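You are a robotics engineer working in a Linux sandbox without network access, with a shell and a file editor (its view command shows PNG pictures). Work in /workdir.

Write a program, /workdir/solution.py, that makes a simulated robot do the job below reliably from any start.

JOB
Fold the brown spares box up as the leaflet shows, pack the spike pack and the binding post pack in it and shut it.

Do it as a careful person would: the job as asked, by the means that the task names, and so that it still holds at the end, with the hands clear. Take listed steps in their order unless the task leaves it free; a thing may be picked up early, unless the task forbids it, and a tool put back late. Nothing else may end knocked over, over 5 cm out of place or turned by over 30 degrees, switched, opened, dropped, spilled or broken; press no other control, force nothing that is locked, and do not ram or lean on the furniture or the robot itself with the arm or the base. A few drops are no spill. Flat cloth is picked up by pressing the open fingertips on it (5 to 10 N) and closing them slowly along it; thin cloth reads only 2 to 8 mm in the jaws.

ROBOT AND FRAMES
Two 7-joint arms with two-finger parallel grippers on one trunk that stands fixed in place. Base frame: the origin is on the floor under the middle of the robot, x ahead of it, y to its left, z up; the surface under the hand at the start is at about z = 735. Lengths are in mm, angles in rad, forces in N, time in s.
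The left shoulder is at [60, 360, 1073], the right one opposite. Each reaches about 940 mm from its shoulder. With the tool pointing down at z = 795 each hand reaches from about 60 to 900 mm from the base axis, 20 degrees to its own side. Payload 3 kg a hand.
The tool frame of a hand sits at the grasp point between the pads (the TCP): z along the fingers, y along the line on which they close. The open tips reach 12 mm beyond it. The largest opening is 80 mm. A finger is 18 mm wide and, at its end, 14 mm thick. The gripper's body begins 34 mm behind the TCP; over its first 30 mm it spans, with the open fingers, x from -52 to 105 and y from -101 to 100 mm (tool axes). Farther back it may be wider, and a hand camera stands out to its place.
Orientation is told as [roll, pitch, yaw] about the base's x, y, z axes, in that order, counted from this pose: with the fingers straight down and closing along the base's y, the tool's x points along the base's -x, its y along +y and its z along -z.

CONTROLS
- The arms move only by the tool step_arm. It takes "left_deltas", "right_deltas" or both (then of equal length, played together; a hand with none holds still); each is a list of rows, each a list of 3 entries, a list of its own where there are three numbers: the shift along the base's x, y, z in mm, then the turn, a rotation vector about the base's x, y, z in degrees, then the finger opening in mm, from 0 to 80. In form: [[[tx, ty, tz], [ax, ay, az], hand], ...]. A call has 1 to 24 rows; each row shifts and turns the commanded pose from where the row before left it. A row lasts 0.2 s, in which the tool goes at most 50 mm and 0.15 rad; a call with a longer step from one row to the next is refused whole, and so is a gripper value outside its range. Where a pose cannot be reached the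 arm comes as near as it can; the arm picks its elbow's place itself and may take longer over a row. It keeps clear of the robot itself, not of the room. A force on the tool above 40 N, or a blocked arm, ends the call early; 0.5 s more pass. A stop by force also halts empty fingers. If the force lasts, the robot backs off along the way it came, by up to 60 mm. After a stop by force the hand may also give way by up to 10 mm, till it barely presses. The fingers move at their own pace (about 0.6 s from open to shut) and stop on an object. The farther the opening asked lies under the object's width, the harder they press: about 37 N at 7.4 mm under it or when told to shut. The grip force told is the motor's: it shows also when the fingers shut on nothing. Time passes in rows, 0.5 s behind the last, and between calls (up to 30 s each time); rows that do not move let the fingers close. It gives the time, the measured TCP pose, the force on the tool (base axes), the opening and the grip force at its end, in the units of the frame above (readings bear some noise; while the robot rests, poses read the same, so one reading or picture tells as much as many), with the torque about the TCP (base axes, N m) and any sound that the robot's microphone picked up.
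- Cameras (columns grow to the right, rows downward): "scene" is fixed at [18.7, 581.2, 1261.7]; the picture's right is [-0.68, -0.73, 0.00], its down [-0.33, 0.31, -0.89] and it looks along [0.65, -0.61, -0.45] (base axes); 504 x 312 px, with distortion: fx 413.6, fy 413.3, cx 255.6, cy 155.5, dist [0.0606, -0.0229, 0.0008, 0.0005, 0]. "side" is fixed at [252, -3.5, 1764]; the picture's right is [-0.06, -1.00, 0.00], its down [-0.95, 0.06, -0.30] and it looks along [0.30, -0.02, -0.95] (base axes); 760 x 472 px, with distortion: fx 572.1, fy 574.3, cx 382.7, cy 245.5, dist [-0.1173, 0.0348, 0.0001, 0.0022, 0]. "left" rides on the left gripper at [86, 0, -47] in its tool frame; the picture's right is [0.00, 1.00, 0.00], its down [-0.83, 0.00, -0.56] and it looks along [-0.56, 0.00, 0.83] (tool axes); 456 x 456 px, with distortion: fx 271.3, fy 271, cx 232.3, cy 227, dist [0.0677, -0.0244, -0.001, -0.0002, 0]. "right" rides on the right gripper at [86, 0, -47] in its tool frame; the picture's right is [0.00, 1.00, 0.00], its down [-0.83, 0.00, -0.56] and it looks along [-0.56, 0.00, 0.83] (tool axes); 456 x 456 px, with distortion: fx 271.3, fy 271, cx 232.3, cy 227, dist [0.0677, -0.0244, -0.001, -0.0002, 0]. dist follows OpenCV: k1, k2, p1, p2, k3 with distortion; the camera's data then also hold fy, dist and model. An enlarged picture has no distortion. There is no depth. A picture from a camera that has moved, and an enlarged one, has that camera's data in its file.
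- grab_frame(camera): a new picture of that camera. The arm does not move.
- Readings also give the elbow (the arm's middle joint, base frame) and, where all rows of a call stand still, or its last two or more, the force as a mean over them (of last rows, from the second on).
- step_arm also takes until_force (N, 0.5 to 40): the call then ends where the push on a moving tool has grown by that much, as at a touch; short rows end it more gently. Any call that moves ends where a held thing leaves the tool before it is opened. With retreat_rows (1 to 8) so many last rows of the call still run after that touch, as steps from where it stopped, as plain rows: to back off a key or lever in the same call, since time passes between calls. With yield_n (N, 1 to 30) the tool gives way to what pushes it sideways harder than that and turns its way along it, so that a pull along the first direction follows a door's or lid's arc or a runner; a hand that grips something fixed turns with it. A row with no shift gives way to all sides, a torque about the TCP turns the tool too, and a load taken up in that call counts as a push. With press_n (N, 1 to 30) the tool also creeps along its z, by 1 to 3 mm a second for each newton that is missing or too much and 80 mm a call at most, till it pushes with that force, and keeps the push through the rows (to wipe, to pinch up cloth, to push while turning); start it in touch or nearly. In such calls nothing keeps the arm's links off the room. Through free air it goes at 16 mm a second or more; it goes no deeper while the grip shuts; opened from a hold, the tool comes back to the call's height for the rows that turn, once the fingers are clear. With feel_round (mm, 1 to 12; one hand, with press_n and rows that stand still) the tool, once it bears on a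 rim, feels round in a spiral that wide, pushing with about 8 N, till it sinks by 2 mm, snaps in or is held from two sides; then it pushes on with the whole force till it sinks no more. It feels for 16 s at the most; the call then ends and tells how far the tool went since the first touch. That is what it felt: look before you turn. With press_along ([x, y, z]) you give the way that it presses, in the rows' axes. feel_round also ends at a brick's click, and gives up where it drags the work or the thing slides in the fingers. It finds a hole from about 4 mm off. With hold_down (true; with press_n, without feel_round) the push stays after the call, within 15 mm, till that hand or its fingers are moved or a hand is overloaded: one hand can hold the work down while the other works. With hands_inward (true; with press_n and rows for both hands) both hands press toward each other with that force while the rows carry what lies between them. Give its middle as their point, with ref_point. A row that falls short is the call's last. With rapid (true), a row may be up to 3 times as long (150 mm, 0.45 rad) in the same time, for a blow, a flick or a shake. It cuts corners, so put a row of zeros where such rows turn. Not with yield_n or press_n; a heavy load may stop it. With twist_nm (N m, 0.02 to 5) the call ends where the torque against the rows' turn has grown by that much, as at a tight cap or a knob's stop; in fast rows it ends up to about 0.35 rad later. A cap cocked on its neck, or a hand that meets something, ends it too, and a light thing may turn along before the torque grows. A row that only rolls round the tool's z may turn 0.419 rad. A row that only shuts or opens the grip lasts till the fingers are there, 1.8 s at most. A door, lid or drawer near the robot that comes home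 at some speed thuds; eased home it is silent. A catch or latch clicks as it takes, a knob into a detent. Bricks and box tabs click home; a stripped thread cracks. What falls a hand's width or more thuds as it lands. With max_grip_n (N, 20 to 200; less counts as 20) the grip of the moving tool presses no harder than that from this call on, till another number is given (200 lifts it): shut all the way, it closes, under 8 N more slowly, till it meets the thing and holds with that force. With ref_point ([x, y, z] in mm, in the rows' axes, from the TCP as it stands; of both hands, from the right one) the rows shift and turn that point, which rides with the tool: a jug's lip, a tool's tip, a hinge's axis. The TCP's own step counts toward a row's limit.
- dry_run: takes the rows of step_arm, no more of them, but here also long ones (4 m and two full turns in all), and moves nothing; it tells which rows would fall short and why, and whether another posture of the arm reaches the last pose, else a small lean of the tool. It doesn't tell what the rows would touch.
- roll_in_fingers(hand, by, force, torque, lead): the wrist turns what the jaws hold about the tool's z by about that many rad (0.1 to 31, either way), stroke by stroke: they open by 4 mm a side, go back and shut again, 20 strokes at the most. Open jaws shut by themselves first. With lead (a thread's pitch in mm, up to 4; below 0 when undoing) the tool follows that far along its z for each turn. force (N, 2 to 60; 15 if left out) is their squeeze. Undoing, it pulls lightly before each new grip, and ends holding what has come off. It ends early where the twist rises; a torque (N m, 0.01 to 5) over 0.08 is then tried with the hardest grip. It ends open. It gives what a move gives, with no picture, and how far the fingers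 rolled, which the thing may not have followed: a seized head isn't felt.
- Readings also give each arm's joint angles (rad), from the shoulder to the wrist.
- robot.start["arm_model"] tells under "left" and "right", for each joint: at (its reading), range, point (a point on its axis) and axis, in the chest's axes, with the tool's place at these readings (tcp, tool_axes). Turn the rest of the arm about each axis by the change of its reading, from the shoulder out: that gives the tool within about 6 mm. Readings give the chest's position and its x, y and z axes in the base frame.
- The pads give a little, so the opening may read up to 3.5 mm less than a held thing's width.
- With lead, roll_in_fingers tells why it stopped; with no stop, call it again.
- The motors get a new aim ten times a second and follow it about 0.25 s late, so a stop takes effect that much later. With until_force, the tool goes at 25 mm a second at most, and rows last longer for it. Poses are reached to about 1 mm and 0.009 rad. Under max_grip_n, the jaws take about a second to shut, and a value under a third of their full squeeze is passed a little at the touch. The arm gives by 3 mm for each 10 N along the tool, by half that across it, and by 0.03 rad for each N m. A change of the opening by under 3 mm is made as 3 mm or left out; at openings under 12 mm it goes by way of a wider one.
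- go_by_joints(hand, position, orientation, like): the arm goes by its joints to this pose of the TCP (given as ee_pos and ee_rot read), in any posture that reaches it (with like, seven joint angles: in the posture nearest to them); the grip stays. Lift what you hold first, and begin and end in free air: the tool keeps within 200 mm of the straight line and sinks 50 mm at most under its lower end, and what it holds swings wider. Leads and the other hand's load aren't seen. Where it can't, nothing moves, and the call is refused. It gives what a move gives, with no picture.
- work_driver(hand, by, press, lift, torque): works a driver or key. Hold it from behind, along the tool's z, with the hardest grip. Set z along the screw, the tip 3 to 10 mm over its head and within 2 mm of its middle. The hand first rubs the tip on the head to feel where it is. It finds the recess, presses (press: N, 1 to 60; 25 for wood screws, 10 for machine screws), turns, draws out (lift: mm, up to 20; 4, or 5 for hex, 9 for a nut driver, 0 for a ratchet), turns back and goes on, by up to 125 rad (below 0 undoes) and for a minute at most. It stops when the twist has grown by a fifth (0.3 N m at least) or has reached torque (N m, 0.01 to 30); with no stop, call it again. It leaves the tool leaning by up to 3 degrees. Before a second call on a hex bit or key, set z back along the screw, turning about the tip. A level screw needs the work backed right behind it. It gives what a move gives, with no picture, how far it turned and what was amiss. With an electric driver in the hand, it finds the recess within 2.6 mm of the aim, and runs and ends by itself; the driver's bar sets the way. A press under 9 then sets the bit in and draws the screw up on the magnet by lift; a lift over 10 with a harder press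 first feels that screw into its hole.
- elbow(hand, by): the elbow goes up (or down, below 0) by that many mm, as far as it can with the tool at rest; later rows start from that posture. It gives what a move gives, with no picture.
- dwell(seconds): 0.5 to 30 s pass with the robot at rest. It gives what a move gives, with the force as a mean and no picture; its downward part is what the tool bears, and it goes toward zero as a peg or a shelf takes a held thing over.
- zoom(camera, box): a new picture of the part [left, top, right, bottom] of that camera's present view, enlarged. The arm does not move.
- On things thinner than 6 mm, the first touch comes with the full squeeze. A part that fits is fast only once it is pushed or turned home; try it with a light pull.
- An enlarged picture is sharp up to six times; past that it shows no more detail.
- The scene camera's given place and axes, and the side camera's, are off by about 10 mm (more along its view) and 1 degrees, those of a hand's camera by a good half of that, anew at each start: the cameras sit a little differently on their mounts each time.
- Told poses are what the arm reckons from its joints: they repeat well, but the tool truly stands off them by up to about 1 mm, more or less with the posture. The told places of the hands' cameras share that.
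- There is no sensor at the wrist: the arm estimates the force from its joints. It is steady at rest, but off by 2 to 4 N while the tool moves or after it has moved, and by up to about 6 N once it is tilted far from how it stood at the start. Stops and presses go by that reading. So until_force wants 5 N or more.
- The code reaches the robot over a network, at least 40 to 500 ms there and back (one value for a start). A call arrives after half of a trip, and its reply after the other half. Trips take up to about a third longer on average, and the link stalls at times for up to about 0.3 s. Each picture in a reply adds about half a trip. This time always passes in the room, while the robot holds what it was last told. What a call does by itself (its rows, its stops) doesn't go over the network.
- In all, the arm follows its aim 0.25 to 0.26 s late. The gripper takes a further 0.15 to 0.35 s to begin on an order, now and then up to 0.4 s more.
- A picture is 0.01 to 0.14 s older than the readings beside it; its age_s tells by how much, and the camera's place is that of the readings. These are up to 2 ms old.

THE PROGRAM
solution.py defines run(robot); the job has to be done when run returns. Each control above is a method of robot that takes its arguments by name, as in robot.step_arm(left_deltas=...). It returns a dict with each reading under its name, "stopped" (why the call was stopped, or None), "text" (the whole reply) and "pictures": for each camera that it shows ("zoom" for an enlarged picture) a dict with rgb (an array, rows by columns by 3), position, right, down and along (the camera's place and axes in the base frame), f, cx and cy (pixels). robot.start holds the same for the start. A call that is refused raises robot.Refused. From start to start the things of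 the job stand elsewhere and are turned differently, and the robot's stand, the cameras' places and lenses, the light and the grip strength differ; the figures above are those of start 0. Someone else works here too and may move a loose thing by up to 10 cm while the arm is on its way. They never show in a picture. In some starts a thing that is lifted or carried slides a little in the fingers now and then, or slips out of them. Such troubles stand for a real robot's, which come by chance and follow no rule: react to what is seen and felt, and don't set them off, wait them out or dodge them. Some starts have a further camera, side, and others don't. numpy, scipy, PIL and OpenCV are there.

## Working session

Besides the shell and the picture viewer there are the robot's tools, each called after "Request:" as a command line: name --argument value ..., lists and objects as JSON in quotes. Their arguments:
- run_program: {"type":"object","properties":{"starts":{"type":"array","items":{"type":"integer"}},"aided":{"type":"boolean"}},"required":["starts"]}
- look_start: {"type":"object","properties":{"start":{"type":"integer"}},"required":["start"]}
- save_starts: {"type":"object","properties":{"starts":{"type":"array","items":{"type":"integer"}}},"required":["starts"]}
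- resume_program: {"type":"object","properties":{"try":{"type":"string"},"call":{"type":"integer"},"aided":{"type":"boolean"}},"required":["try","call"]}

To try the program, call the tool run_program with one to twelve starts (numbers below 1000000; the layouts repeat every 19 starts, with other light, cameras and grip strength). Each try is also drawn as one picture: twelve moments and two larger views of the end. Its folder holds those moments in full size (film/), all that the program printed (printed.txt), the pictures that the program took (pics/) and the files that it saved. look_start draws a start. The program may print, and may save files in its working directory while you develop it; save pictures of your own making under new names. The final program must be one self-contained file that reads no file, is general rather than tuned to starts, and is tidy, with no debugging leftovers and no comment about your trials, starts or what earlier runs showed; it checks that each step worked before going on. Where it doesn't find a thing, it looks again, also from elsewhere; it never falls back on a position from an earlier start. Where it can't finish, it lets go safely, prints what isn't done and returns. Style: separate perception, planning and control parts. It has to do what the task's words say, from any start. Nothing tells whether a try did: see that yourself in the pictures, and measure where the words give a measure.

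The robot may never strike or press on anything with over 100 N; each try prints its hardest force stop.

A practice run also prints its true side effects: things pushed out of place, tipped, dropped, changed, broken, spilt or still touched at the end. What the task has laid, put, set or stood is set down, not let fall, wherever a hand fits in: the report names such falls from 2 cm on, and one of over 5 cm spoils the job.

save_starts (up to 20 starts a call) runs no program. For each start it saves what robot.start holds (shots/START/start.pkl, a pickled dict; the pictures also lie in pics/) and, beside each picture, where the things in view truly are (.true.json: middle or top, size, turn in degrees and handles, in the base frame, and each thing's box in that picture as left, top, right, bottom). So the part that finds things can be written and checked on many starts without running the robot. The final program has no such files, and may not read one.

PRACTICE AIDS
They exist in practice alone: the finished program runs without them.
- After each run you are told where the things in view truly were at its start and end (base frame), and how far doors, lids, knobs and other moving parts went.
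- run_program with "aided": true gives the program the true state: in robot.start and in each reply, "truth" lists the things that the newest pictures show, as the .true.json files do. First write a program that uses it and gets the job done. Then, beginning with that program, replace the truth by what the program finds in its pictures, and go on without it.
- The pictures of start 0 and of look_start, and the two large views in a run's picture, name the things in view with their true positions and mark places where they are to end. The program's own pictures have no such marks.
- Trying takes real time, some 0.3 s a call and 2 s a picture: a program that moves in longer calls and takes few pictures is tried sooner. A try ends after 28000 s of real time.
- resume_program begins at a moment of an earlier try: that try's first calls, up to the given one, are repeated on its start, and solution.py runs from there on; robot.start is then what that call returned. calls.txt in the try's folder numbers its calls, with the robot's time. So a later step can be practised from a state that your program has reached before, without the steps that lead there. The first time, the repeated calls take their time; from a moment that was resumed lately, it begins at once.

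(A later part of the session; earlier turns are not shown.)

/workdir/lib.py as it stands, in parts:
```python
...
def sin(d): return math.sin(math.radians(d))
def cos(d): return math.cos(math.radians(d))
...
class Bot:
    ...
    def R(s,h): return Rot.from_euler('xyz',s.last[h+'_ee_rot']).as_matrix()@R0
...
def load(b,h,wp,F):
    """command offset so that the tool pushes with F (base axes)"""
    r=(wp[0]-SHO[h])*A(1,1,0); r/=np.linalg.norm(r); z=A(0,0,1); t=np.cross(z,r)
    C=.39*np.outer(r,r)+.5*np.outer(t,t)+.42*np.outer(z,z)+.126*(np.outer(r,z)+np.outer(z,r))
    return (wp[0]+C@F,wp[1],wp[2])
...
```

View /workdir/v/m.png

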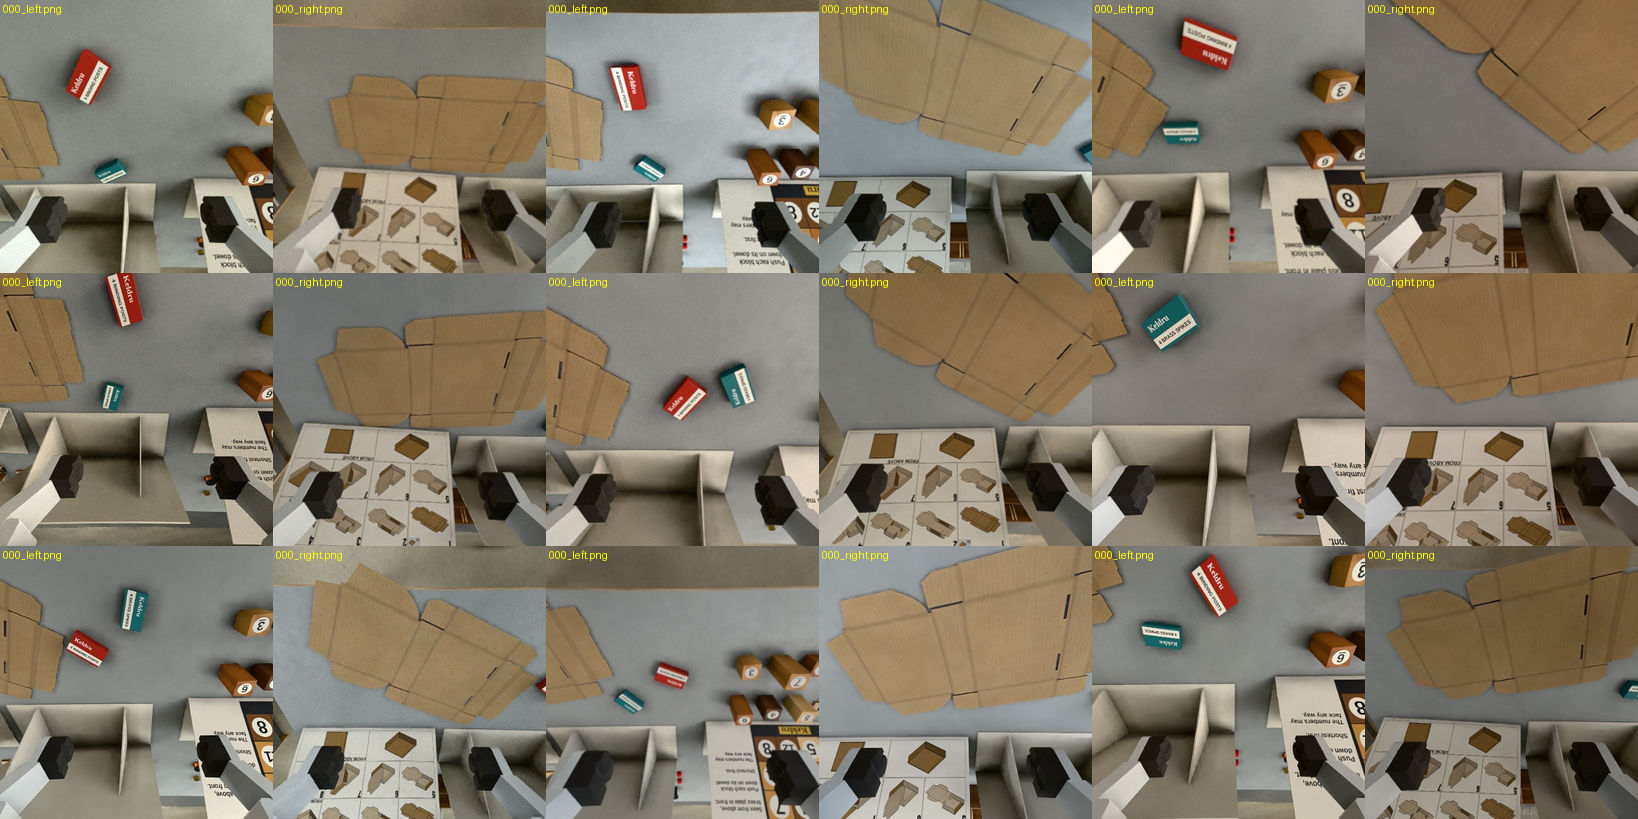

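```bash
cd /workdir; for r in 036 037 042 043 044 045; do echo "== $r"; sed -n '/^def run/,$p' runs/${r}_start6/solution.py; done; for r in 036 042; do echo "== $r"; cut -c1-150 runs/${r}_start6/printed.txt | tail -32; done
```

```text
== 036
def run(robot):
    b=Bot(robot); b.grip['left']=45; b.grab('side'); b.loc()
    b.up('left',30)
    b.press('left',(0,163,3),OUT('left',5),45,19,above=40)
    h='right'; R=OUT(h)
    for sx,k,top in((1,'left side',165),(-1,'right side',173)):
        b.grab('side'); b.loc()
        H=(sx*91.5,20);u=(-sx,0)
        b.path(h,[b.W((sx*115,20,100),R,g=62)])
        starter(b,h,H,u,R,k,shove=1,angles=(10,20,31,42)); b.loc()
        padfold(b,h,H,u,R,k,top=top)
    b.path(h,[b.W((0,-200,150),R)])
    b.box_zoom(); b.box_zoom('scene')
== 037
def run(robot):
    b=Bot(robot); b.grip['left']=45; b.grab('side'); b.loc()
    for sx in(1,-1): b.loc(); ear(b,'right',sx,-1,'')
    b.loc(); b.press('right',(0,-125,3),OUT('right',8),80,18)
    b.up('left',70)
    for sx in(1,-1): b.loc(); ear(b,'left',sx,1,'')
    b.loc(); b.path('left',[b.W((0,170,110),R0,g=60)])
    front(b); b.up('left',60); b.loc()
    rollover(b); h='left'
    for z in(10,5,1):
        r=b.path(h,[b.W((0,82,z),R0,g=7),(None,None,None),(None,None,None)],step=3); fwst(b,h,z,True)
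    b.path('left',[(None,None,40),(None,None,None),(None,None,None)]); fwst(b,h,'open'); b.up('left',80); b.st()
    b.path('left',[b.W((0,260,150),R0,g=62)]); b.st()
    b.box_zoom(); b.box_zoom('scene')
== 042
def run(robot):
    b=Bot(robot); b.grip['right']=80; b.grab('side'); b.loc()
    b.up('right',80); b.sync(['right']); b.loc(); sidehold(b); b.loc()
    front(b); b.up('left',60); b.loc()
    rollover(b); h='left'
    for z in(10,5,1,-3):
        r=b.path(h,[b.W((24,82,z),R0,g=7),(None,None,None),(None,None,None)],step=3); fwst(b,h,z,True)
    b.path('left',[(None,None,40),(None,None,None),(None,None,None)]); fwst(b,h,'open'); b.up('left',80); b.st()
    b.path('left',[b.W((0,260,150),R0,g=62)]); b.st()
    b.box_zoom(); b.box_zoom('scene')
== 043
def run(robot):
    b=Bot(robot); b.grip['right']=0; b.grip['left']=33; b.loc(); h='left'
    H=(24,86.7);u=(0,-1)
    def pi(Q,w,phi=0): return pinch_pose(b,H,u,R0,(Q[0]-w*cos(phi),Q[1]+w*sin(phi)),phi,w)
    face=lambda g,r: A(6.95+r*sin(g)+1.5*cos(g),52-r*cos(g)+1.5*sin(g))
    fwst(b,h,'start',True)
    for g,r in((56,33),(47,39),(36,42),(27,42)):
        Q=face(g,r); b.path(h,[pi(Q,Q[0]+2.5)]+[(None,None,None)]*2,step=4); fwst(b,h,g,True)
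    for w in(22,17,12,4):
        b.path(h,[pinch_pose(b,H,u,R0,(-1.5-max(0,10-w)*-.5,14.5),0,w)]+[(None,None,None)]*3,step=4); fwst(b,h,w,True)
    b.path('left',[(None,None,40),(None,None,None),(None,None,None)]); fwst(b,h,'open'); b.up('left',80); b.st()
    b.path('left',[b.W((0,260,150),R0,g=62)]); b.st()
    b.box_zoom(); b.box_zoom('scene')
== 044
def run(robot):
    b=Bot(robot); b.grip['right']=0; b.grip['left']=12; b.loc(); h='left'
    print(b.last['text'])
    H=(24,86.7);u=(0,-1)
    fwst(b,h,'start',True)
    b.path(h,[(None,None,0)]+[(None,None,None)]*5); fwst(b,h,'shut',True)
    Q=padQ(b,h,H,u)
    for phi in(-3,-6,-9):
        w=b.last[h+'_opening']
        p,R,_=pinch_pose(b,H,u,R0,Q,phi,w-1)
        b.path(h,[(p,R,0)]+[(None,None,None)]*3,step=4,ang=2); fwst(b,h,phi,True)
    b.box_zoom('scene')
    print(b.last['text'])
== 045
def run(robot):
    b=Bot(robot); b.grip['right']=0; b.grip['left']=0; b.loc(); h='left'
    H=(24,86.7);u=(0,-1)
    fwst(b,h,'start',True)
    for phi in(-4,0,3):
        p,R,_=pinch_pose(b,H,u,R0,(-1.5,14),phi,10)
        b.path(h,[(p,R,0)]+[(None,None,None)]*3,step=4,ang=2); fwst(b,h,phi,True)
    for z in(11,8,5,2,-1):
        p,R,_=pinch_pose(b,H,u,R0,(-1.5,z),1,10)
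        b.path(h,[(p,R,0)]+[(None,None,None)]*3,step=2,ang=2); fwst(b,h,z,True)
    b.path('left',[(None,None,30),(None,None,None),(None,None,None),(None,None,None)]); fwst(b,h,'open'); b.up('left',80); b.st()
    b.path('left',[b.W((0,260,150),R0,g=62)]); b.st()
== 036
      LF=-10 LS=142 LB=-11
165 Q 31.9 25.3 phi 1.9 F -3 18 w 79.9 g 0.9 ang 145.2 [678.0, -139.0, 736.0]
      LF=-18 LS=145 LB=-18
dwell Q 34.0 22.4 phi 1.5 F -1 15 w 79.9 g 0.5 ang 149.9 [678.0, -139.0, 736.0]
      LF=-34 LS=150 LB=-34
[29] free [68.9 19.3 80.4] F [-1. -1.  1.] LF=-15 LS=89 LB=-15 box 587 -136 737 178 0
press Q -50.3 -1.4 phi -4.0 F -5 22 w 61.8 g 1.1 ang 0.0 [497.0, -134.0, 736.0]
shut Q -49.7 -1.3 phi -3.9 F -14 23 w 61.4 g 12.8 ang 0.2 [497.0, -134.0, 736.0]
th 10 Q -48.7 6.8 phi 3.3 F -12 20 w 61.0 g 12.1 ang 9.3 [498.0, -134.0, 736.0]
th 20 Q -46.9 14.3 phi 9.9 F -9 16 w 59.6 g 10.6 ang 18.1 [498.0, -134.0, 736.0]
th 31 Q -43.1 23.2 phi 17.5 F -11 18 w 57.0 g 9.0 ang 29.1 [499.0, -134.0, 736.0]
th 42 Q -38.0 31.1 phi 25.5 F -13 20 w 53.6 g 6.1 ang 39.5 [499.0, -134.0, 736.0]
free Q -56.2 20.3 phi 9.7 F -0 2 w 75.8 g 0.0 ang 15.3 [501.0, -134.0, 736.0]
pre Q -48.9 4.9 phi -2.8 F -5 1 w 79.9 g 0.2 ang 15.0 [501.0, -134.0, 736.0]
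      LF=-15 LS=89 RS=15 LB=-15
34 Q -42.4 20.1 phi -2.7 F -6 0 w 79.9 g 0.5 ang 32.7 [501.0, -135.0, 737.0]
      LF=-15 LS=89 RS=33 LB=-15
64 Q -24.3 37.2 phi -2.6 F -7 2 w 79.9 g 0.6 ang 60.3 [502.0, -135.0, 737.0]
      LF=-15 LS=89 RS=60 LB=-15
141 Q 28.9 29.8 phi 0.4 F -4 7 w 79.9 g 0.3 ang 135.8 [502.0, -135.0, 736.0]
      LF=-15 LS=89 RS=136 LB=-15
149 Q 30.9 27.6 phi 0.9 F -7 10 w 79.9 g 0.4 ang 140.3 [502.0, -135.0, 736.0]
      LF=-15 RF=-7 LS=89 RS=140 RB=-7 LB=-15
157 Q 33.0 25.1 phi 1.3 F -10 16 w 79.9 g 0.4 ang 144.6 [502.0, -135.0, 736.0]
      LF=-15 RF=-16 LS=89 RS=145 RB=-16 LB=-15
165 Q 34.5 22.9 phi 1.7 F -14 21 w 79.9 g 0.9 ang 148.4 [503.0, -135.0, 736.0]
      LF=-15 RF=-26 LS=89 RS=148 RB=-26 LB=-15
173 Q 35.8 21.2 phi 2.1 F -14 29 w 79.9 g 0.1 ang 151.7 [503.0, -135.0, 736.0]
      LF=-15 RF=-36 LS=89 RS=152 RB=-37 LB=-15
dwell Q 38.8 15.4 phi 0.8 F -5 15 w 79.9 g 0.0 ang 161.5 [503.0, -135.0, 736.0]
      LF=-15 RF=-75 LS=89 RS=162 RB=-76 LB=-15
[53] free [-70.5  19.5  80.4] F [-1. -0.  0.] LF=-15 RF=-41 LS=89 RS=96 RB=-42 LB=-15 box 594 -136 737 180 0
== 042
th 24 Q -48.6 18.1 phi 12.8 F -14 16 w 61.0 g 8.2 ang 10.2 [597.0, 7.0, 738.0]
th 36 Q -44.0 28.0 phi 20.7 F -13 16 w 59.6 g 9.2 ang 17.4 [597.0, 7.0, 738.0]
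free Q -57.4 17.3 phi 7.8 F -1 2 w 79.5 g 0.0 ang 3.7 [597.0, 7.0, 737.0]
started [-111.2   17.3] LS=88 RS=90 LF=86 RF=88 FW=1 WT=1 IW=4 [0. 1. 2.] 79.5 0.0 [596.0, -137.0, 736.0] 0
pre [-106.9    1.5] LS=88 RS=90 LF=86 RF=88 FW=1 WT=1 IW=4 [0. 5. 1.] 71.0 1.5 [596.0, -137.0, 736.0] 0
(13, 34, 24, 9) [-90.2  43.7] LS=88 RS=90 LF=86 RF=88 FW=14 WT=13 IW=15 [1. 5. 3.] 71.8 2.1 [596.0, -138.0, 736.0] 0
(30, 42, 25, 9) [-64.4  70.2] LS=88 RS=90 LF=86 RF=88 FW=33 WT=18 IW=15 [-1.  3.  3.] 71.0 1.7 [597.0, -138.0, 736.0] 0
(62, 48, 0, 12, 24) [-15.   89.6] LS=87 RS=90 LF=88 RF=88 FW=71 WT=12 IW=10 [-1.  2.  1.] 70.7 0.6 [598.0, -139.0, 736.0] 0
(85, 48, 36) [18.5 86.7] LS=87 RS=90 LF=90 RF=90 FW=90 WT=16 IW=12 [-1.  3.  2.] 71.0 1.6 [598.0, -139.0, 736.0] 0
(90, 85, 36) [40.4 66.3] LS=88 RS=89 LF=90 RF=90 FW=90 WT=58 IW=16 [1. 3. 7.] 71.0 0.6 [599.0, -140.0, 736.0] 0
rest [-54.2  74.8] LS=88 RS=90 LF=86 RF=88 FW=51 WT=33 IW=6 [ 0. -1.  1.] 70.3 0.0 [598.0, -139.0, 736.0] 0
(70, 62, 36) [-6.1 83.7] LS=88 RS=90 LF=88 RF=89 FW=77 WT=41 IW=7 [1. 1. 2.] 50.3 0.1 [598.0, -139.0, 736.0] 0
(90, 85, 37) [26.9 60. ] LS=88 RS=90 LF=90 RF=90 FW=90 WT=69 IW=14 [0. 3. 4.] 49.6 0.1 [598.0, -138.0, 736.0] 0
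90 [29.4 54.2] LS=89 RS=90 LF=90 RF=90 FW=90 WT=78 IW=14 [-1.  4.  5.] 50.0 0.0 [598.0, -138.0, 736.0] 0
110 [30.4 47.2] LS=89 RS=90 LF=92 RF=91 FW=90 WT=90 IW=13 [0. 2. 6.] 32.6 0.1 [598.0, -138.0, 736.0] 0
125 [30.7 40.2] LS=90 RS=90 LF=92 RF=91 FW=90 WT=98 IW=18 [-1.  3.  9.] 32.9 0.2 [598.0, -138.0, 736.0] 0
140 [26.8 33. ] LS=90 RS=90 LF=90 RF=90 FW=90 WT=98 IW=35 [-2.  3.  7.] 29.2 6.6 [598.0, -138.0, 736.0] 0
  ! stopped in row 3 (left hand): the held thing left the tool; the commanded pose is now the measured one
155 [20.4 29.7] LS=90 RS=90 LF=90 RF=90 FW=90 WT=98 IW=52 [1. 1. 2.] 22.2 5.5 [598.0, -139.0, 737.0] 0
168 [18.3 27.9] LS=90 RS=90 LF=90 RF=90 FW=90 WT=97 IW=60 [-3.  2. 17.] 18.9 9.6 [598.0, -140.0, 737.0] 0
180 [17.3 27.6] LS=90 RS=90 LF=90 RF=90 FW=90 WT=97 IW=61 [-2. -2. 19.] 18.5 21.1 [598.0, -140.0, 737.0] 0
186 [16.5 27.6] LS=90 RS=90 LF=90 RF=90 FW=89 WT=96 IW=62 [-3. -5. 17.] 18.1 20.8 [598.0, -139.0, 736.0] 0
10 [16.6 27.6] LS=90 RS=90 LF=90 RF=90 FW=89 WT=96 IW=64 [-9.  7. 34.] 18.1 21.4 [598.0, -139.0, 736.0] 0
  ! stopped in row 2 (left hand): the force on the tool passed its limit at 41 N (the readings are from after the stop); the commanded pose is now the
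5 [16.2 27.2] LS=90 RS=90 LF=90 RF=90 FW=89 WT=93 IW=68 [0. 2. 5.] 17.8 20.1 [599.0, -140.0, 736.0] 0
  ! stopped in row 9 (left hand): the force on the tool passed its limit at 40 N (the readings are from after the stop); the commanded pose is now the
1 [16.8 26.5] LS=90 RS=90 LF=90 RF=90 FW=89 WT=89 IW=73 [-1.  4.  5.] 17.4 19.2 [600.0, -141.0, 736.0] 0
  ! stopped in row 12 (left hand): the force on the tool passed its limit at 40 N (the readings are from after the stop); the commanded pose is now th
-3 [17.5 20.1] LS=90 RS=90 LF=90 RF=90 FW=89 WT=82 IW=84 [-0.  1.  4.] 17.0 19.4 [601.0, -141.0, 737.0] 0
open [-11.2  19.9] LS=90 RS=89 LF=90 RF=89 FW=87 WT=80 IW=68 [-1. -1.  2.] 40.7 0.9 [600.0, -140.0, 736.0] 0
[42]  [29.9 78.4 99.3] F [1. 0. 1.] LB=86 RB=86 IW=45 WT=56 FW=52 RF=88 LF=87 LS=89 RS=89 box 600 -140 736 178 0
[43]  [ -0.6 260.1 149.2] F [1. 0. 1.] LB=86 RB=86 IW=45 WT=56 FW=52 RF=88 LF=87 LS=89 RS=90 box 599 -140 736 178 0
```

```bash
cd /workdir; for r in 037 043 044 045; do echo "== $r"; cut -c1-140 runs/${r}_start6/printed.txt | tail -26; done; python3 - <<'E'
import pickle
s=pickle.load(open('shots/6/start.pkl','rb'))
print([k for k in s]); print({k:(v if k!='rgb' else v.shape) for k,v in s['pictures']['left'].items()})
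E
```

```text
== 037
free Q -54.6 13.9 phi 8.4 F -0 1 w 51.8 g 0.0 ang 0.3 [594.0, 2.0, 736.0]
started [-111.9   13.9] LS=88 RS~90 LF=86 RF=88 FW=0 WT=-0 IW=0 [-0.  0.  1.] 51.8 0.0 [593.0, -142.0, 737.0] 0
pre [-103.4    0.8] LS=88 RS=90 LF=86 RF=88 FW=0 WT=-0 IW=0 [0. 3. 4.] 60.3 1.0 [593.0, -146.0, 737.0] 0
20 [-94.7  28.4] LS=88 RS=90 LF=86 RF=88 FW=0 WT=-0 IW=0 [-0.  0.  1.] 59.9 0.1 [593.0, -147.0, 736.0] 0
40 [-73.9  56.1] LS=88 RS=90 LF=86 RF=88 FW=0 WT=-0 IW=0 [0. 1. 2.] 59.9 0.1 [593.0, -147.0, 736.0] 0
60 [-48.3  73.4] LS=88 RS=90 LF=86 RF=88 FW=0 WT=-0 IW=0 [0. 0. 2.] 59.9 0.1 [593.0, -147.0, 737.0] 0
80 [-17.8  80.9] LS=88 RS=90 LF=86 RF=88 FW=0 WT=-0 IW=0 [-0. -0.  2.] 59.9 0.2 [593.0, -147.0, 737.0] 0
(85, 48, 36) [24.1 84.6] LS=88 RS=90 LF=86 RF=88 FW=0 WT=-0 IW~0 [ 0. -0.  0.] 59.9 0.2 [593.0, -147.0, 736.0] 0
(90, 85, 36) [43.4 58.2] LS=88 RS=90 LF=86 RF=88 FW=0 WT=-0 IW~0 [0. 0. 2.] 59.9 0.0 [593.0, -147.0, 737.0] 0
rest [-51.5  74.1] LS=88 RS=90 LF=86 RF=88 FW=0 WT=-0 IW=0 [-1. -0.  1.] 59.9 0.1 [593.0, -147.0, 737.0] 0
(70, 62, 36) [-6.5 82.6] LS=88 RS=90 LF=86 RF=88 FW=0 WT=-0 IW=0 [ 0. -0.  1.] 50.0 0.0 [593.0, -147.0, 737.0] 0
(90, 85, 37) [27.2 59.2] LS=88 RS=90 LF=86 RF=88 FW=0 WT=-0 IW=0 [-0. -1.  1.] 50.0 0.0 [593.0, -147.0, 737.0] 0
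90 [29.8 51.7] LS=88 RS=90 LF=86 RF=88 FW=0 WT=-0 IW=0 [ 0. -0.  2.] 50.0 0.0 [593.0, -147.0, 736.0] 0
110 [30.5 45.1] LS=88 RS=90 LF=86 RF=88 FW=0 WT=-0 IW=0 [0. 0. 1.] 32.9 0.1 [593.0, -147.0, 736.0] 0
125 [30.4 36.6] LS=88 RS=90 LF=86 RF=88 FW=0 WT=-0 IW=0 [-0. -0.  1.] 32.9 0.0 [593.0, -147.0, 736.0] 0
140 [27.  29.1] LS=88 RS=90 LF=86 RF=88 FW=0 WT=-0 IW=0 [ 1. -0.  2.] 28.9 0.0 [593.0, -147.0, 736.0] 0
155 [20.8 22.9] LS=88 RS=90 LF=86 RF=88 FW=0 WT=-0 IW=0 [-0. -0.  2.] 22.9 0.0 [593.0, -147.0, 736.0] 0
168 [15.4 19.2] LS=88 RS=90 LF=86 RF=88 FW=0 WT=-0 IW=0 [-1.  0.  1.] 17.0 0.1 [593.0, -147.0, 736.0] 0
180 [ 8.  18.4] LS=88 RS=90 LF=86 RF=88 FW=0 WT=-0 IW=0 [-0.  0.  0.] 10.0 0.1 [593.0, -147.0, 736.0] 0
186 [ 4.5 18.2] LS=88 RS=90 LF=86 RF=88 FW=0 WT=-0 IW=0 [-0.  1.  0.] 6.7 0.1 [593.0, -147.0, 736.0] 0
10 [7.6 9.6] LS=88 RS=90 LF=86 RF=88 FW=0 WT=-0 IW=0 [0. 0. 1.] 6.7 0.2 [593.0, -147.0, 737.0] 0
5 [7.5 4.5] LS=88 RS=90 LF=86 RF=88 FW=0 WT=-0 IW=0 [ 0. -0.  1.] 6.7 0.0 [593.0, -147.0, 736.0] 0
1 [7.9 2.8] LS=88 RS=90 LF=86 RF=88 FW=0 WT=-0 IW=0 [-2.  0.  5.] 6.7 0.2 [593.0, -148.0, 736.0] 0
open [-15.4   3.1] LS=88 RS=90 LF=86 RF=88 FW=0 WT=-0 IW=0 [0. 0. 2.] 39.6 0.1 [593.0, -149.0, 736.0] 0
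[71]  [ 0.1 82.8 80. ] F [-0.  0.  0.] LF=86 RF=88 RS=90 LS=88 LB=86 RB=86 box 594 -149 736 180 0
[72]  [-2.000e-01  2.613e+02  1.476e+02] F [-0. -0.  1.] LF=86 RF~88 RS=90 LS=88 LB=86 RB=86 box 594 -149 736 180 0
== 043
start [31.7 40.1] LS=90 RS=90 LF=92 RF=91 FW=90 WT=98 IW=18 [-1.  3.  9.] 32.9 0.1 [598.0, -138.0, 736.0] 0
56 [36.2 34.1] LS=90 RS=90 LF=91 RF=90 FW=90 WT=98 IW=24 [1. 1. 6.] 38.1 0.3 [598.0, -138.0, 736.0] 0
47 [37.  25.6] LS=90 RS=90 LF=90 RF=90 FW=90 WT=98 IW=34 [-1.  1.  7.] 38.5 0.6 [598.0, -138.0, 736.0] 0
36 [32.9 18.8] LS=90 RS=90 LF=90 RF=90 FW=90 WT=98 IW=45 [-0.  2.  8.] 34.4 1.7 [598.0, -138.0, 736.0] 0
  ! stopped in row 4 (left hand): the held thing left the tool; the commanded pose is now the measured one
27 [26.9 12.5] LS=90 RS=90 LF=90 RF=90 FW=90 WT=97 IW=56 [-0.  0.  2.] 30.0 2.9 [597.0, -137.0, 737.0] 0
22 [22.  13.8] LS=90 RS=90 LF=90 RF=90 FW=89 WT=96 IW=63 [-1.  2.  1.] 24.4 9.3 [598.0, -138.0, 737.0] 0
17 [17.9 14.4] LS=90 RS=90 LF=90 RF=90 FW=89 WT=87 IW=76 [-2.  1.  2.] 20.7 12.1 [598.0, -137.0, 737.0] 0
12 [15.9 14.9] LS=90 RS=89 LF=90 RF=90 FW=89 WT=84 IW=82 [-2. -2.  3.] 19.2 18.3 [598.0, -136.0, 737.0] 1
4 [15.8 14.9] LS=90 RS=89 LF=90 RF=90 FW=89 WT=83 IW=82 [-2. -3.  3.] 19.2 17.6 [598.0, -136.0, 737.0] 1
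open [-14.   15.3] LS=90 RS=90 LF=90 RF=90 FW=88 WT=81 IW=71 [ 0. -2.  1.] 40.7 0.4 [597.0, -137.0, 736.0] 0
[10]  [24.  83.1 94.4] F [-0.  0.  1.] WT=57 IW=45 FW=52 LF=87 RS=90 RB=86 RF=88 LS=89 LB=86 box 597 -137 737 179 0
[11]  [-1.000e-01  2.627e+02  1.485e+02] F [-0. -1.  1.] WT=57 IW=45 FW=52 LF=87 RS=90 RB=86 RF=88 LS=89 LB=86 box 597 -136 737 179 0
== 044
shut [17.7 14.6] LS=90 RS=89 LF=90 RF=90 FW=89 WT=83 IW=83 [-2. -2.  3.] 19.2 17.0 [598.0, -137.0, 737.0] 1
-3 [14.4 14.6] LS=90 RS=89 LF=90 RF=90 FW=89 WT=75 IW=96 [-1. -2.  2.] 15.2 20.1 [598.0, -137.0, 737.0] 0
-6 [10.4 13.9] LS=90 RS=89 LF=90 RF=90 FW=90 WT=70 IW=105 [-2. -4.  1.] 12.2 13.5 [598.0, -136.0, 737.0] 0
-9 [10. 14.] LS=90 RS=89 LF=90 RF=90 FW=90 WT=70 IW=107 [-3. -5. -1.] 12.2 13.9 [598.0, -135.0, 737.0] 0
clock: 301.1
left_ee_pos: [623.1, -52.6, 761.7]
left_ee_rot: [-0.131, -0.001, -0.026]
left_force: [-2.8, -4.5, -1.0]
left_mean force: [-2.86, -4.53, -0.93]
left_torque: [0.33, -0.1, 0.22]
left_opening: 12.2
left_grasp_force: 13.9
left_joint angles: [0.358, 0.899, 0.291, 1.611, -0.202, 0.597, 0.674]
left_elbow: [328.9, 234.1, 1208.0]
right_ee_pos: [505.5, -179.6, 775.0]
right_ee_rot: [-0.009, -0.264, 1.562]
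right_force: [2.1, 4.9, -0.9]
right_mean force: [2.07, 4.97, -0.96]
right_torque: [-0.08, 0.01, -0.02]
right_opening: 3.0
right_grasp_force: 21.1
right_joint angles: [-0.195, 0.487, 0.504, 2.482, 0.157, 0.152, -1.466]
right_elbow: [275.9, -362.2, 1317.9]
left joints allow a turn about the tool's z of: [4.712, -1.92]
chest position: [-0.1, 0.1, 1073.2]
chest axes: [[1.0, 0.0, 0.0], [0.0, 1.0, 0.0], [0.0, 0.0, 1.0]]
== 045
start [11.  13.5] LS=90 RS=89 RF=90 FW=90 WT=70 IW=105 [-2. -4.  1.] 12.2 13.4 [598.0, -136.0, 737.0] 0
-4 [10.3 14.2] LS=90 RS=89 RF=90 FW=90 WT=70 IW=105 [-2. -4.  0.] 11.8 13.2 [598.0, -136.0, 737.0] 0
0 [ 8.3 14.4] LS=90 RS=89 RF=90 FW=90 WT=71 IW=109 [-2. -2.  1.] 9.2 21.0 [598.0, -137.0, 737.0] 0
3 [ 8.8 15.2] LS=90 RS=89 RF=90 FW=90 WT=73 IW=107 [-2.  0.  3.] 9.2 21.2 [598.0, -137.0, 737.0] 0
11 [ 8.8 14.3] LS=90 RS=89 RF=90 FW=90 WT=73 IW=107 [-3. -1.  5.] 9.2 20.7 [598.0, -137.0, 736.0] 0
8 [ 9.  14.2] LS=90 RS=89 RF=90 FW=90 WT=73 IW=107 [-5.  0. 11.] 9.2 21.0 [598.0, -137.0, 736.0] 0
5 [ 9.2 14.1] LS=90 RS=89 RF=90 FW=90 WT=74 IW=106 [-5.  1. 15.] 9.2 21.0 [598.0, -137.0, 736.0] 0
2 [ 9.4 13.9] LS=90 RS=89 RF=90 FW=90 WT=77 IW=104 [-7.  3. 21.] 9.2 21.5 [598.0, -137.0, 737.0] 0
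  ! heard: click, click
-1 [ 9.6 12.8] LS=90 RS=89 RF=90 FW=90 WT=80 IW=101 [-10.   4.  25.] 9.2 21.1 [598.0, -137.0, 737.0] 0
open [-10.2  12.9] LS=90 RS=89 RF=90 FW=90 WT=80 IW=99 [0. 0. 1.] 30.3 0.1 [598.0, -137.0, 737.0] 0
[10]  [24.3 83.  79.1] F [ 0. -0.  1.] FW=90 IW=99 WT=80 RS=89 RB=86 RF=90 LS=90 LB=86 box 597 -137 737 179 0
[11]  [ -1.3 261.7 136.6] F [ 1. -0.  1.] FW=90 IW=99 WT=80 RS=90 RB=86 RF=90 LS=90 LB=86 box 597 -137 737 179 0
['stopped', 'text', 'clock', 'left_ee_pos', 'left_ee_rot', 'left_force', 'left_torque', 'left_opening', 'left_grasp_force', 'left_joint angles', 'left_elbow', 'right_ee_pos', 'right_ee_rot', 'right_force', 'right_torque', 'right_opening', 'right_grasp_force', 'right_joint angles', 'right_elbow', 'chest position', 'chest axes', 'pictures', 'arm_model']
{'position': array([ 491.1,  264.7, 1056.7]), 'right': array([ 2.e-04,  1.e+00, -7.e-04]), 'down': array([8.270e-01, 3.000e-04, 5.622e-01]), 'along': array([ 5.622e-01, -6.000e-04, -8.270e-01]), 'f': 271.3, 'cx': 232.3, 'cy': 227.0, 'fy': 271.0, 'dist': array([ 0.0677, -0.0244, -0.001 , -0.0002,  0.    ]), 'model': 'radial', 'age_s': 0.107, 'rgb': (456, 456, 3)}
```

```bash
cd /workdir; cat > v/col.py <<'E'
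import pickle,json,glob,numpy as np,cv2
def proj(c,P):
    d=P-c['position']; z=d@c['along']; x=d@c['right']/z; y=d@c['down']/z; r=x*x+y*y; k=1+c['dist'][0]*r+c['dist'][1]*r*r
    return np.c_[c['cx']+c['f']*x*k,c['cy']+c['fy']*y*k],z
def samp(c,P):
    uv,z=proj(c,P); ok=(z>0)&(uv>3).all(1)&(uv[:,0]<452)&(uv[:,1]<290); uv=uv[ok].astype(int)
    return c['rgb'][uv[:,1],uv[:,0]].astype(float)
def ch(p):
    if len(p)<8: return '      -       '
    l=np.log(p+4); m=np.median(np.c_[l[:,0]-l[:,2],l[:,0]-l[:,1]],0); return '%5.2f %5.2f %3d'%(*m,np.median(p[:,1]))
rng=np.random.default_rng(0)
for n in range(19):
    s=pickle.load(open(f'shots/{n}/start.pkl','rb')); T={}
    for f in glob.glob(f'shots/{n}/pics/*.true.json'):
        for t in json.load(open(f))['things']: T.setdefault(t['name'],[]).append(t)
    b=T['brown spares box'][0]; a=np.radians(b['yaw']-180); R=np.array([[np.cos(a),-np.sin(a),0],[np.sin(a),np.cos(a),0],[0,0,1]]); o=np.array(b['centre'])
    blk=min([t['centre'] for k in T if 'block' in k for t in T[k]],key=lambda c:c[1]+c[0]*.3) if any('block' in k for k in T) else None
    line=f"{n:2d} {b['size']} z{b['centre'][2]:.0f} blk {blk and [int(v) for v in blk]} {sorted(s['pictures'])[3:]} "
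    c=s['pictures']['right']
    line+='card '+ch(samp(c,o+np.c_[rng.uniform(-80,80,400),rng.uniform(-280,180,400),np.zeros(400)]@R.T))
    line+=' tab '+ch(samp(c,o+np.c_[rng.uniform(150,165,400),rng.uniform(-330,180,400),np.zeros(400)]@R.T))
    c=s['pictures']['left']
    line+=' L card '+ch(samp(c,o+np.c_[rng.uniform(-80,80,400),rng.uniform(-280,180,400),np.zeros(400)]@R.T))
    line+=' tab '+ch(samp(c,o+np.c_[rng.uniform(-100,165,400),rng.uniform(205,400,400),np.zeros(400)]@R.T))
    print(line)
E
python3 v/col.py
```

```text
 0 [183.0, 173.0, 3.0] z736 blk [580, 545, 760] ['side'] card  0.67  0.22 113 tab  0.19  0.06 148 L card  0.60  0.18 121 tab  0.03 -0.03 133
 1 [183.0, 173.0, 3.0] z736 blk [680, 395, 760] ['side'] card  0.44  0.14 132 tab -0.09 -0.07 147 L card  0.47  0.16 144 tab -0.05 -0.05 165
 2 [183.0, 173.0, 3.0] z736 blk [530, 495, 760] ['side'] card  0.70  0.25 108 tab  0.09  0.03 114 L card  0.66  0.22 111 tab  0.06  0.00 120
 3 [183.0, 173.0, 3.0] z736 blk None ['side'] card  0.59  0.20 108 tab  0.12  0.03 118 L card  0.65  0.22 110 tab  0.05  0.00 119
 4 [183.0, 173.0, 3.0] z736 blk None ['side'] card  0.61  0.22 112 tab  0.06  0.01 123 L card  0.61  0.22 119 tab  0.05  0.01 136
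 5 [183.0, 173.0, 3.0] z736 blk [480, 395, 760] ['side'] card  0.69  0.25 106 tab  0.08  0.03 123 L card  0.67  0.23 111 tab  0.08  0.03 121
 6 [183.0, 173.0, 3.0] z736 blk [630, 445, 760] ['side'] card  0.59  0.22  98 tab  0.02  0.01 109 L card  0.57  0.22 120 tab  0.01  0.01 136
 7 [183.0, 173.0, 3.0] z736 blk [530, 345, 760] ['side'] card  0.48  0.16 127 tab -0.04 -0.04 142 L card  0.56  0.19 117 tab  0.01 -0.02 135
 8 [183.0, 173.0, 3.0] z736 blk None ['side'] card  0.46  0.16 139 tab -0.04 -0.03 152 L card  0.51  0.18 120 tab  0.00 -0.01 136
 9 [183.0, 173.0, 3.0] z736 blk [530, 395, 760] ['side'] card  0.66  0.21  90 tab  0.02 -0.01 110 L card  0.02 -0.01 132 tab  0.03 -0.01 120
10 [183.0, 173.0, 3.0] z736 blk [530, 395, 760] ['side'] card  0.57  0.14 103 tab -0.07 -0.08 121 L card -0.07 -0.05 116 tab -0.05 -0.04  93
11 [183.0, 173.0, 3.0] z736 blk [630, 395, 760] ['side'] card  0.51  0.17 132 tab -0.03 -0.03 142 L card  0.60  0.23 127 tab  0.05  0.01 144
12 [183.0, 173.0, 3.0] z736 blk [630, 395, 760] ['side'] card  0.54  0.16 126 tab  0.01 -0.05 144 L card  0.48  0.13 132 tab -0.07 -0.08 145
13 [183.0, 173.0, 3.0] z736 blk None ['side'] card  0.44  0.15 102 tab -0.16 -0.08 116 L card  0.41  0.13  97 tab -0.17 -0.09 116
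14 [183.0, 173.0, 3.0] z736 blk [580, 345, 760] ['side'] card  0.57  0.21 130 tab  0.05  0.01 148 L card  0.07  0.03 154 tab  0.07  0.03 146
15 [183.0, 173.0, 3.0] z736 blk None ['side'] card  0.66  0.23 112 tab  0.07  0.02 131 L card  0.59  0.19 113 tab  0.02 -0.02 135
16 [183.0, 173.0, 3.0] z736 blk [530, 495, 760] ['side'] card  0.45  0.15 116 tab -0.09 -0.06 115 L card -0.05 -0.05 134 tab -0.07 -0.06 140
17 [183.0, 173.0, 3.0] z736 blk [530, 395, 760] ['side'] card  0.57  0.20 103 tab -0.02 -0.02 120 L card  0.46  0.12 110 tab -0.13 -0.10 124
18 [183.0, 173.0, 3.0] z736 blk [630, 345, 760] ['side'] card  0.64  0.24 127 tab       -        L card  0.59  0.19 117 tab  0.02 -0.02 123
```

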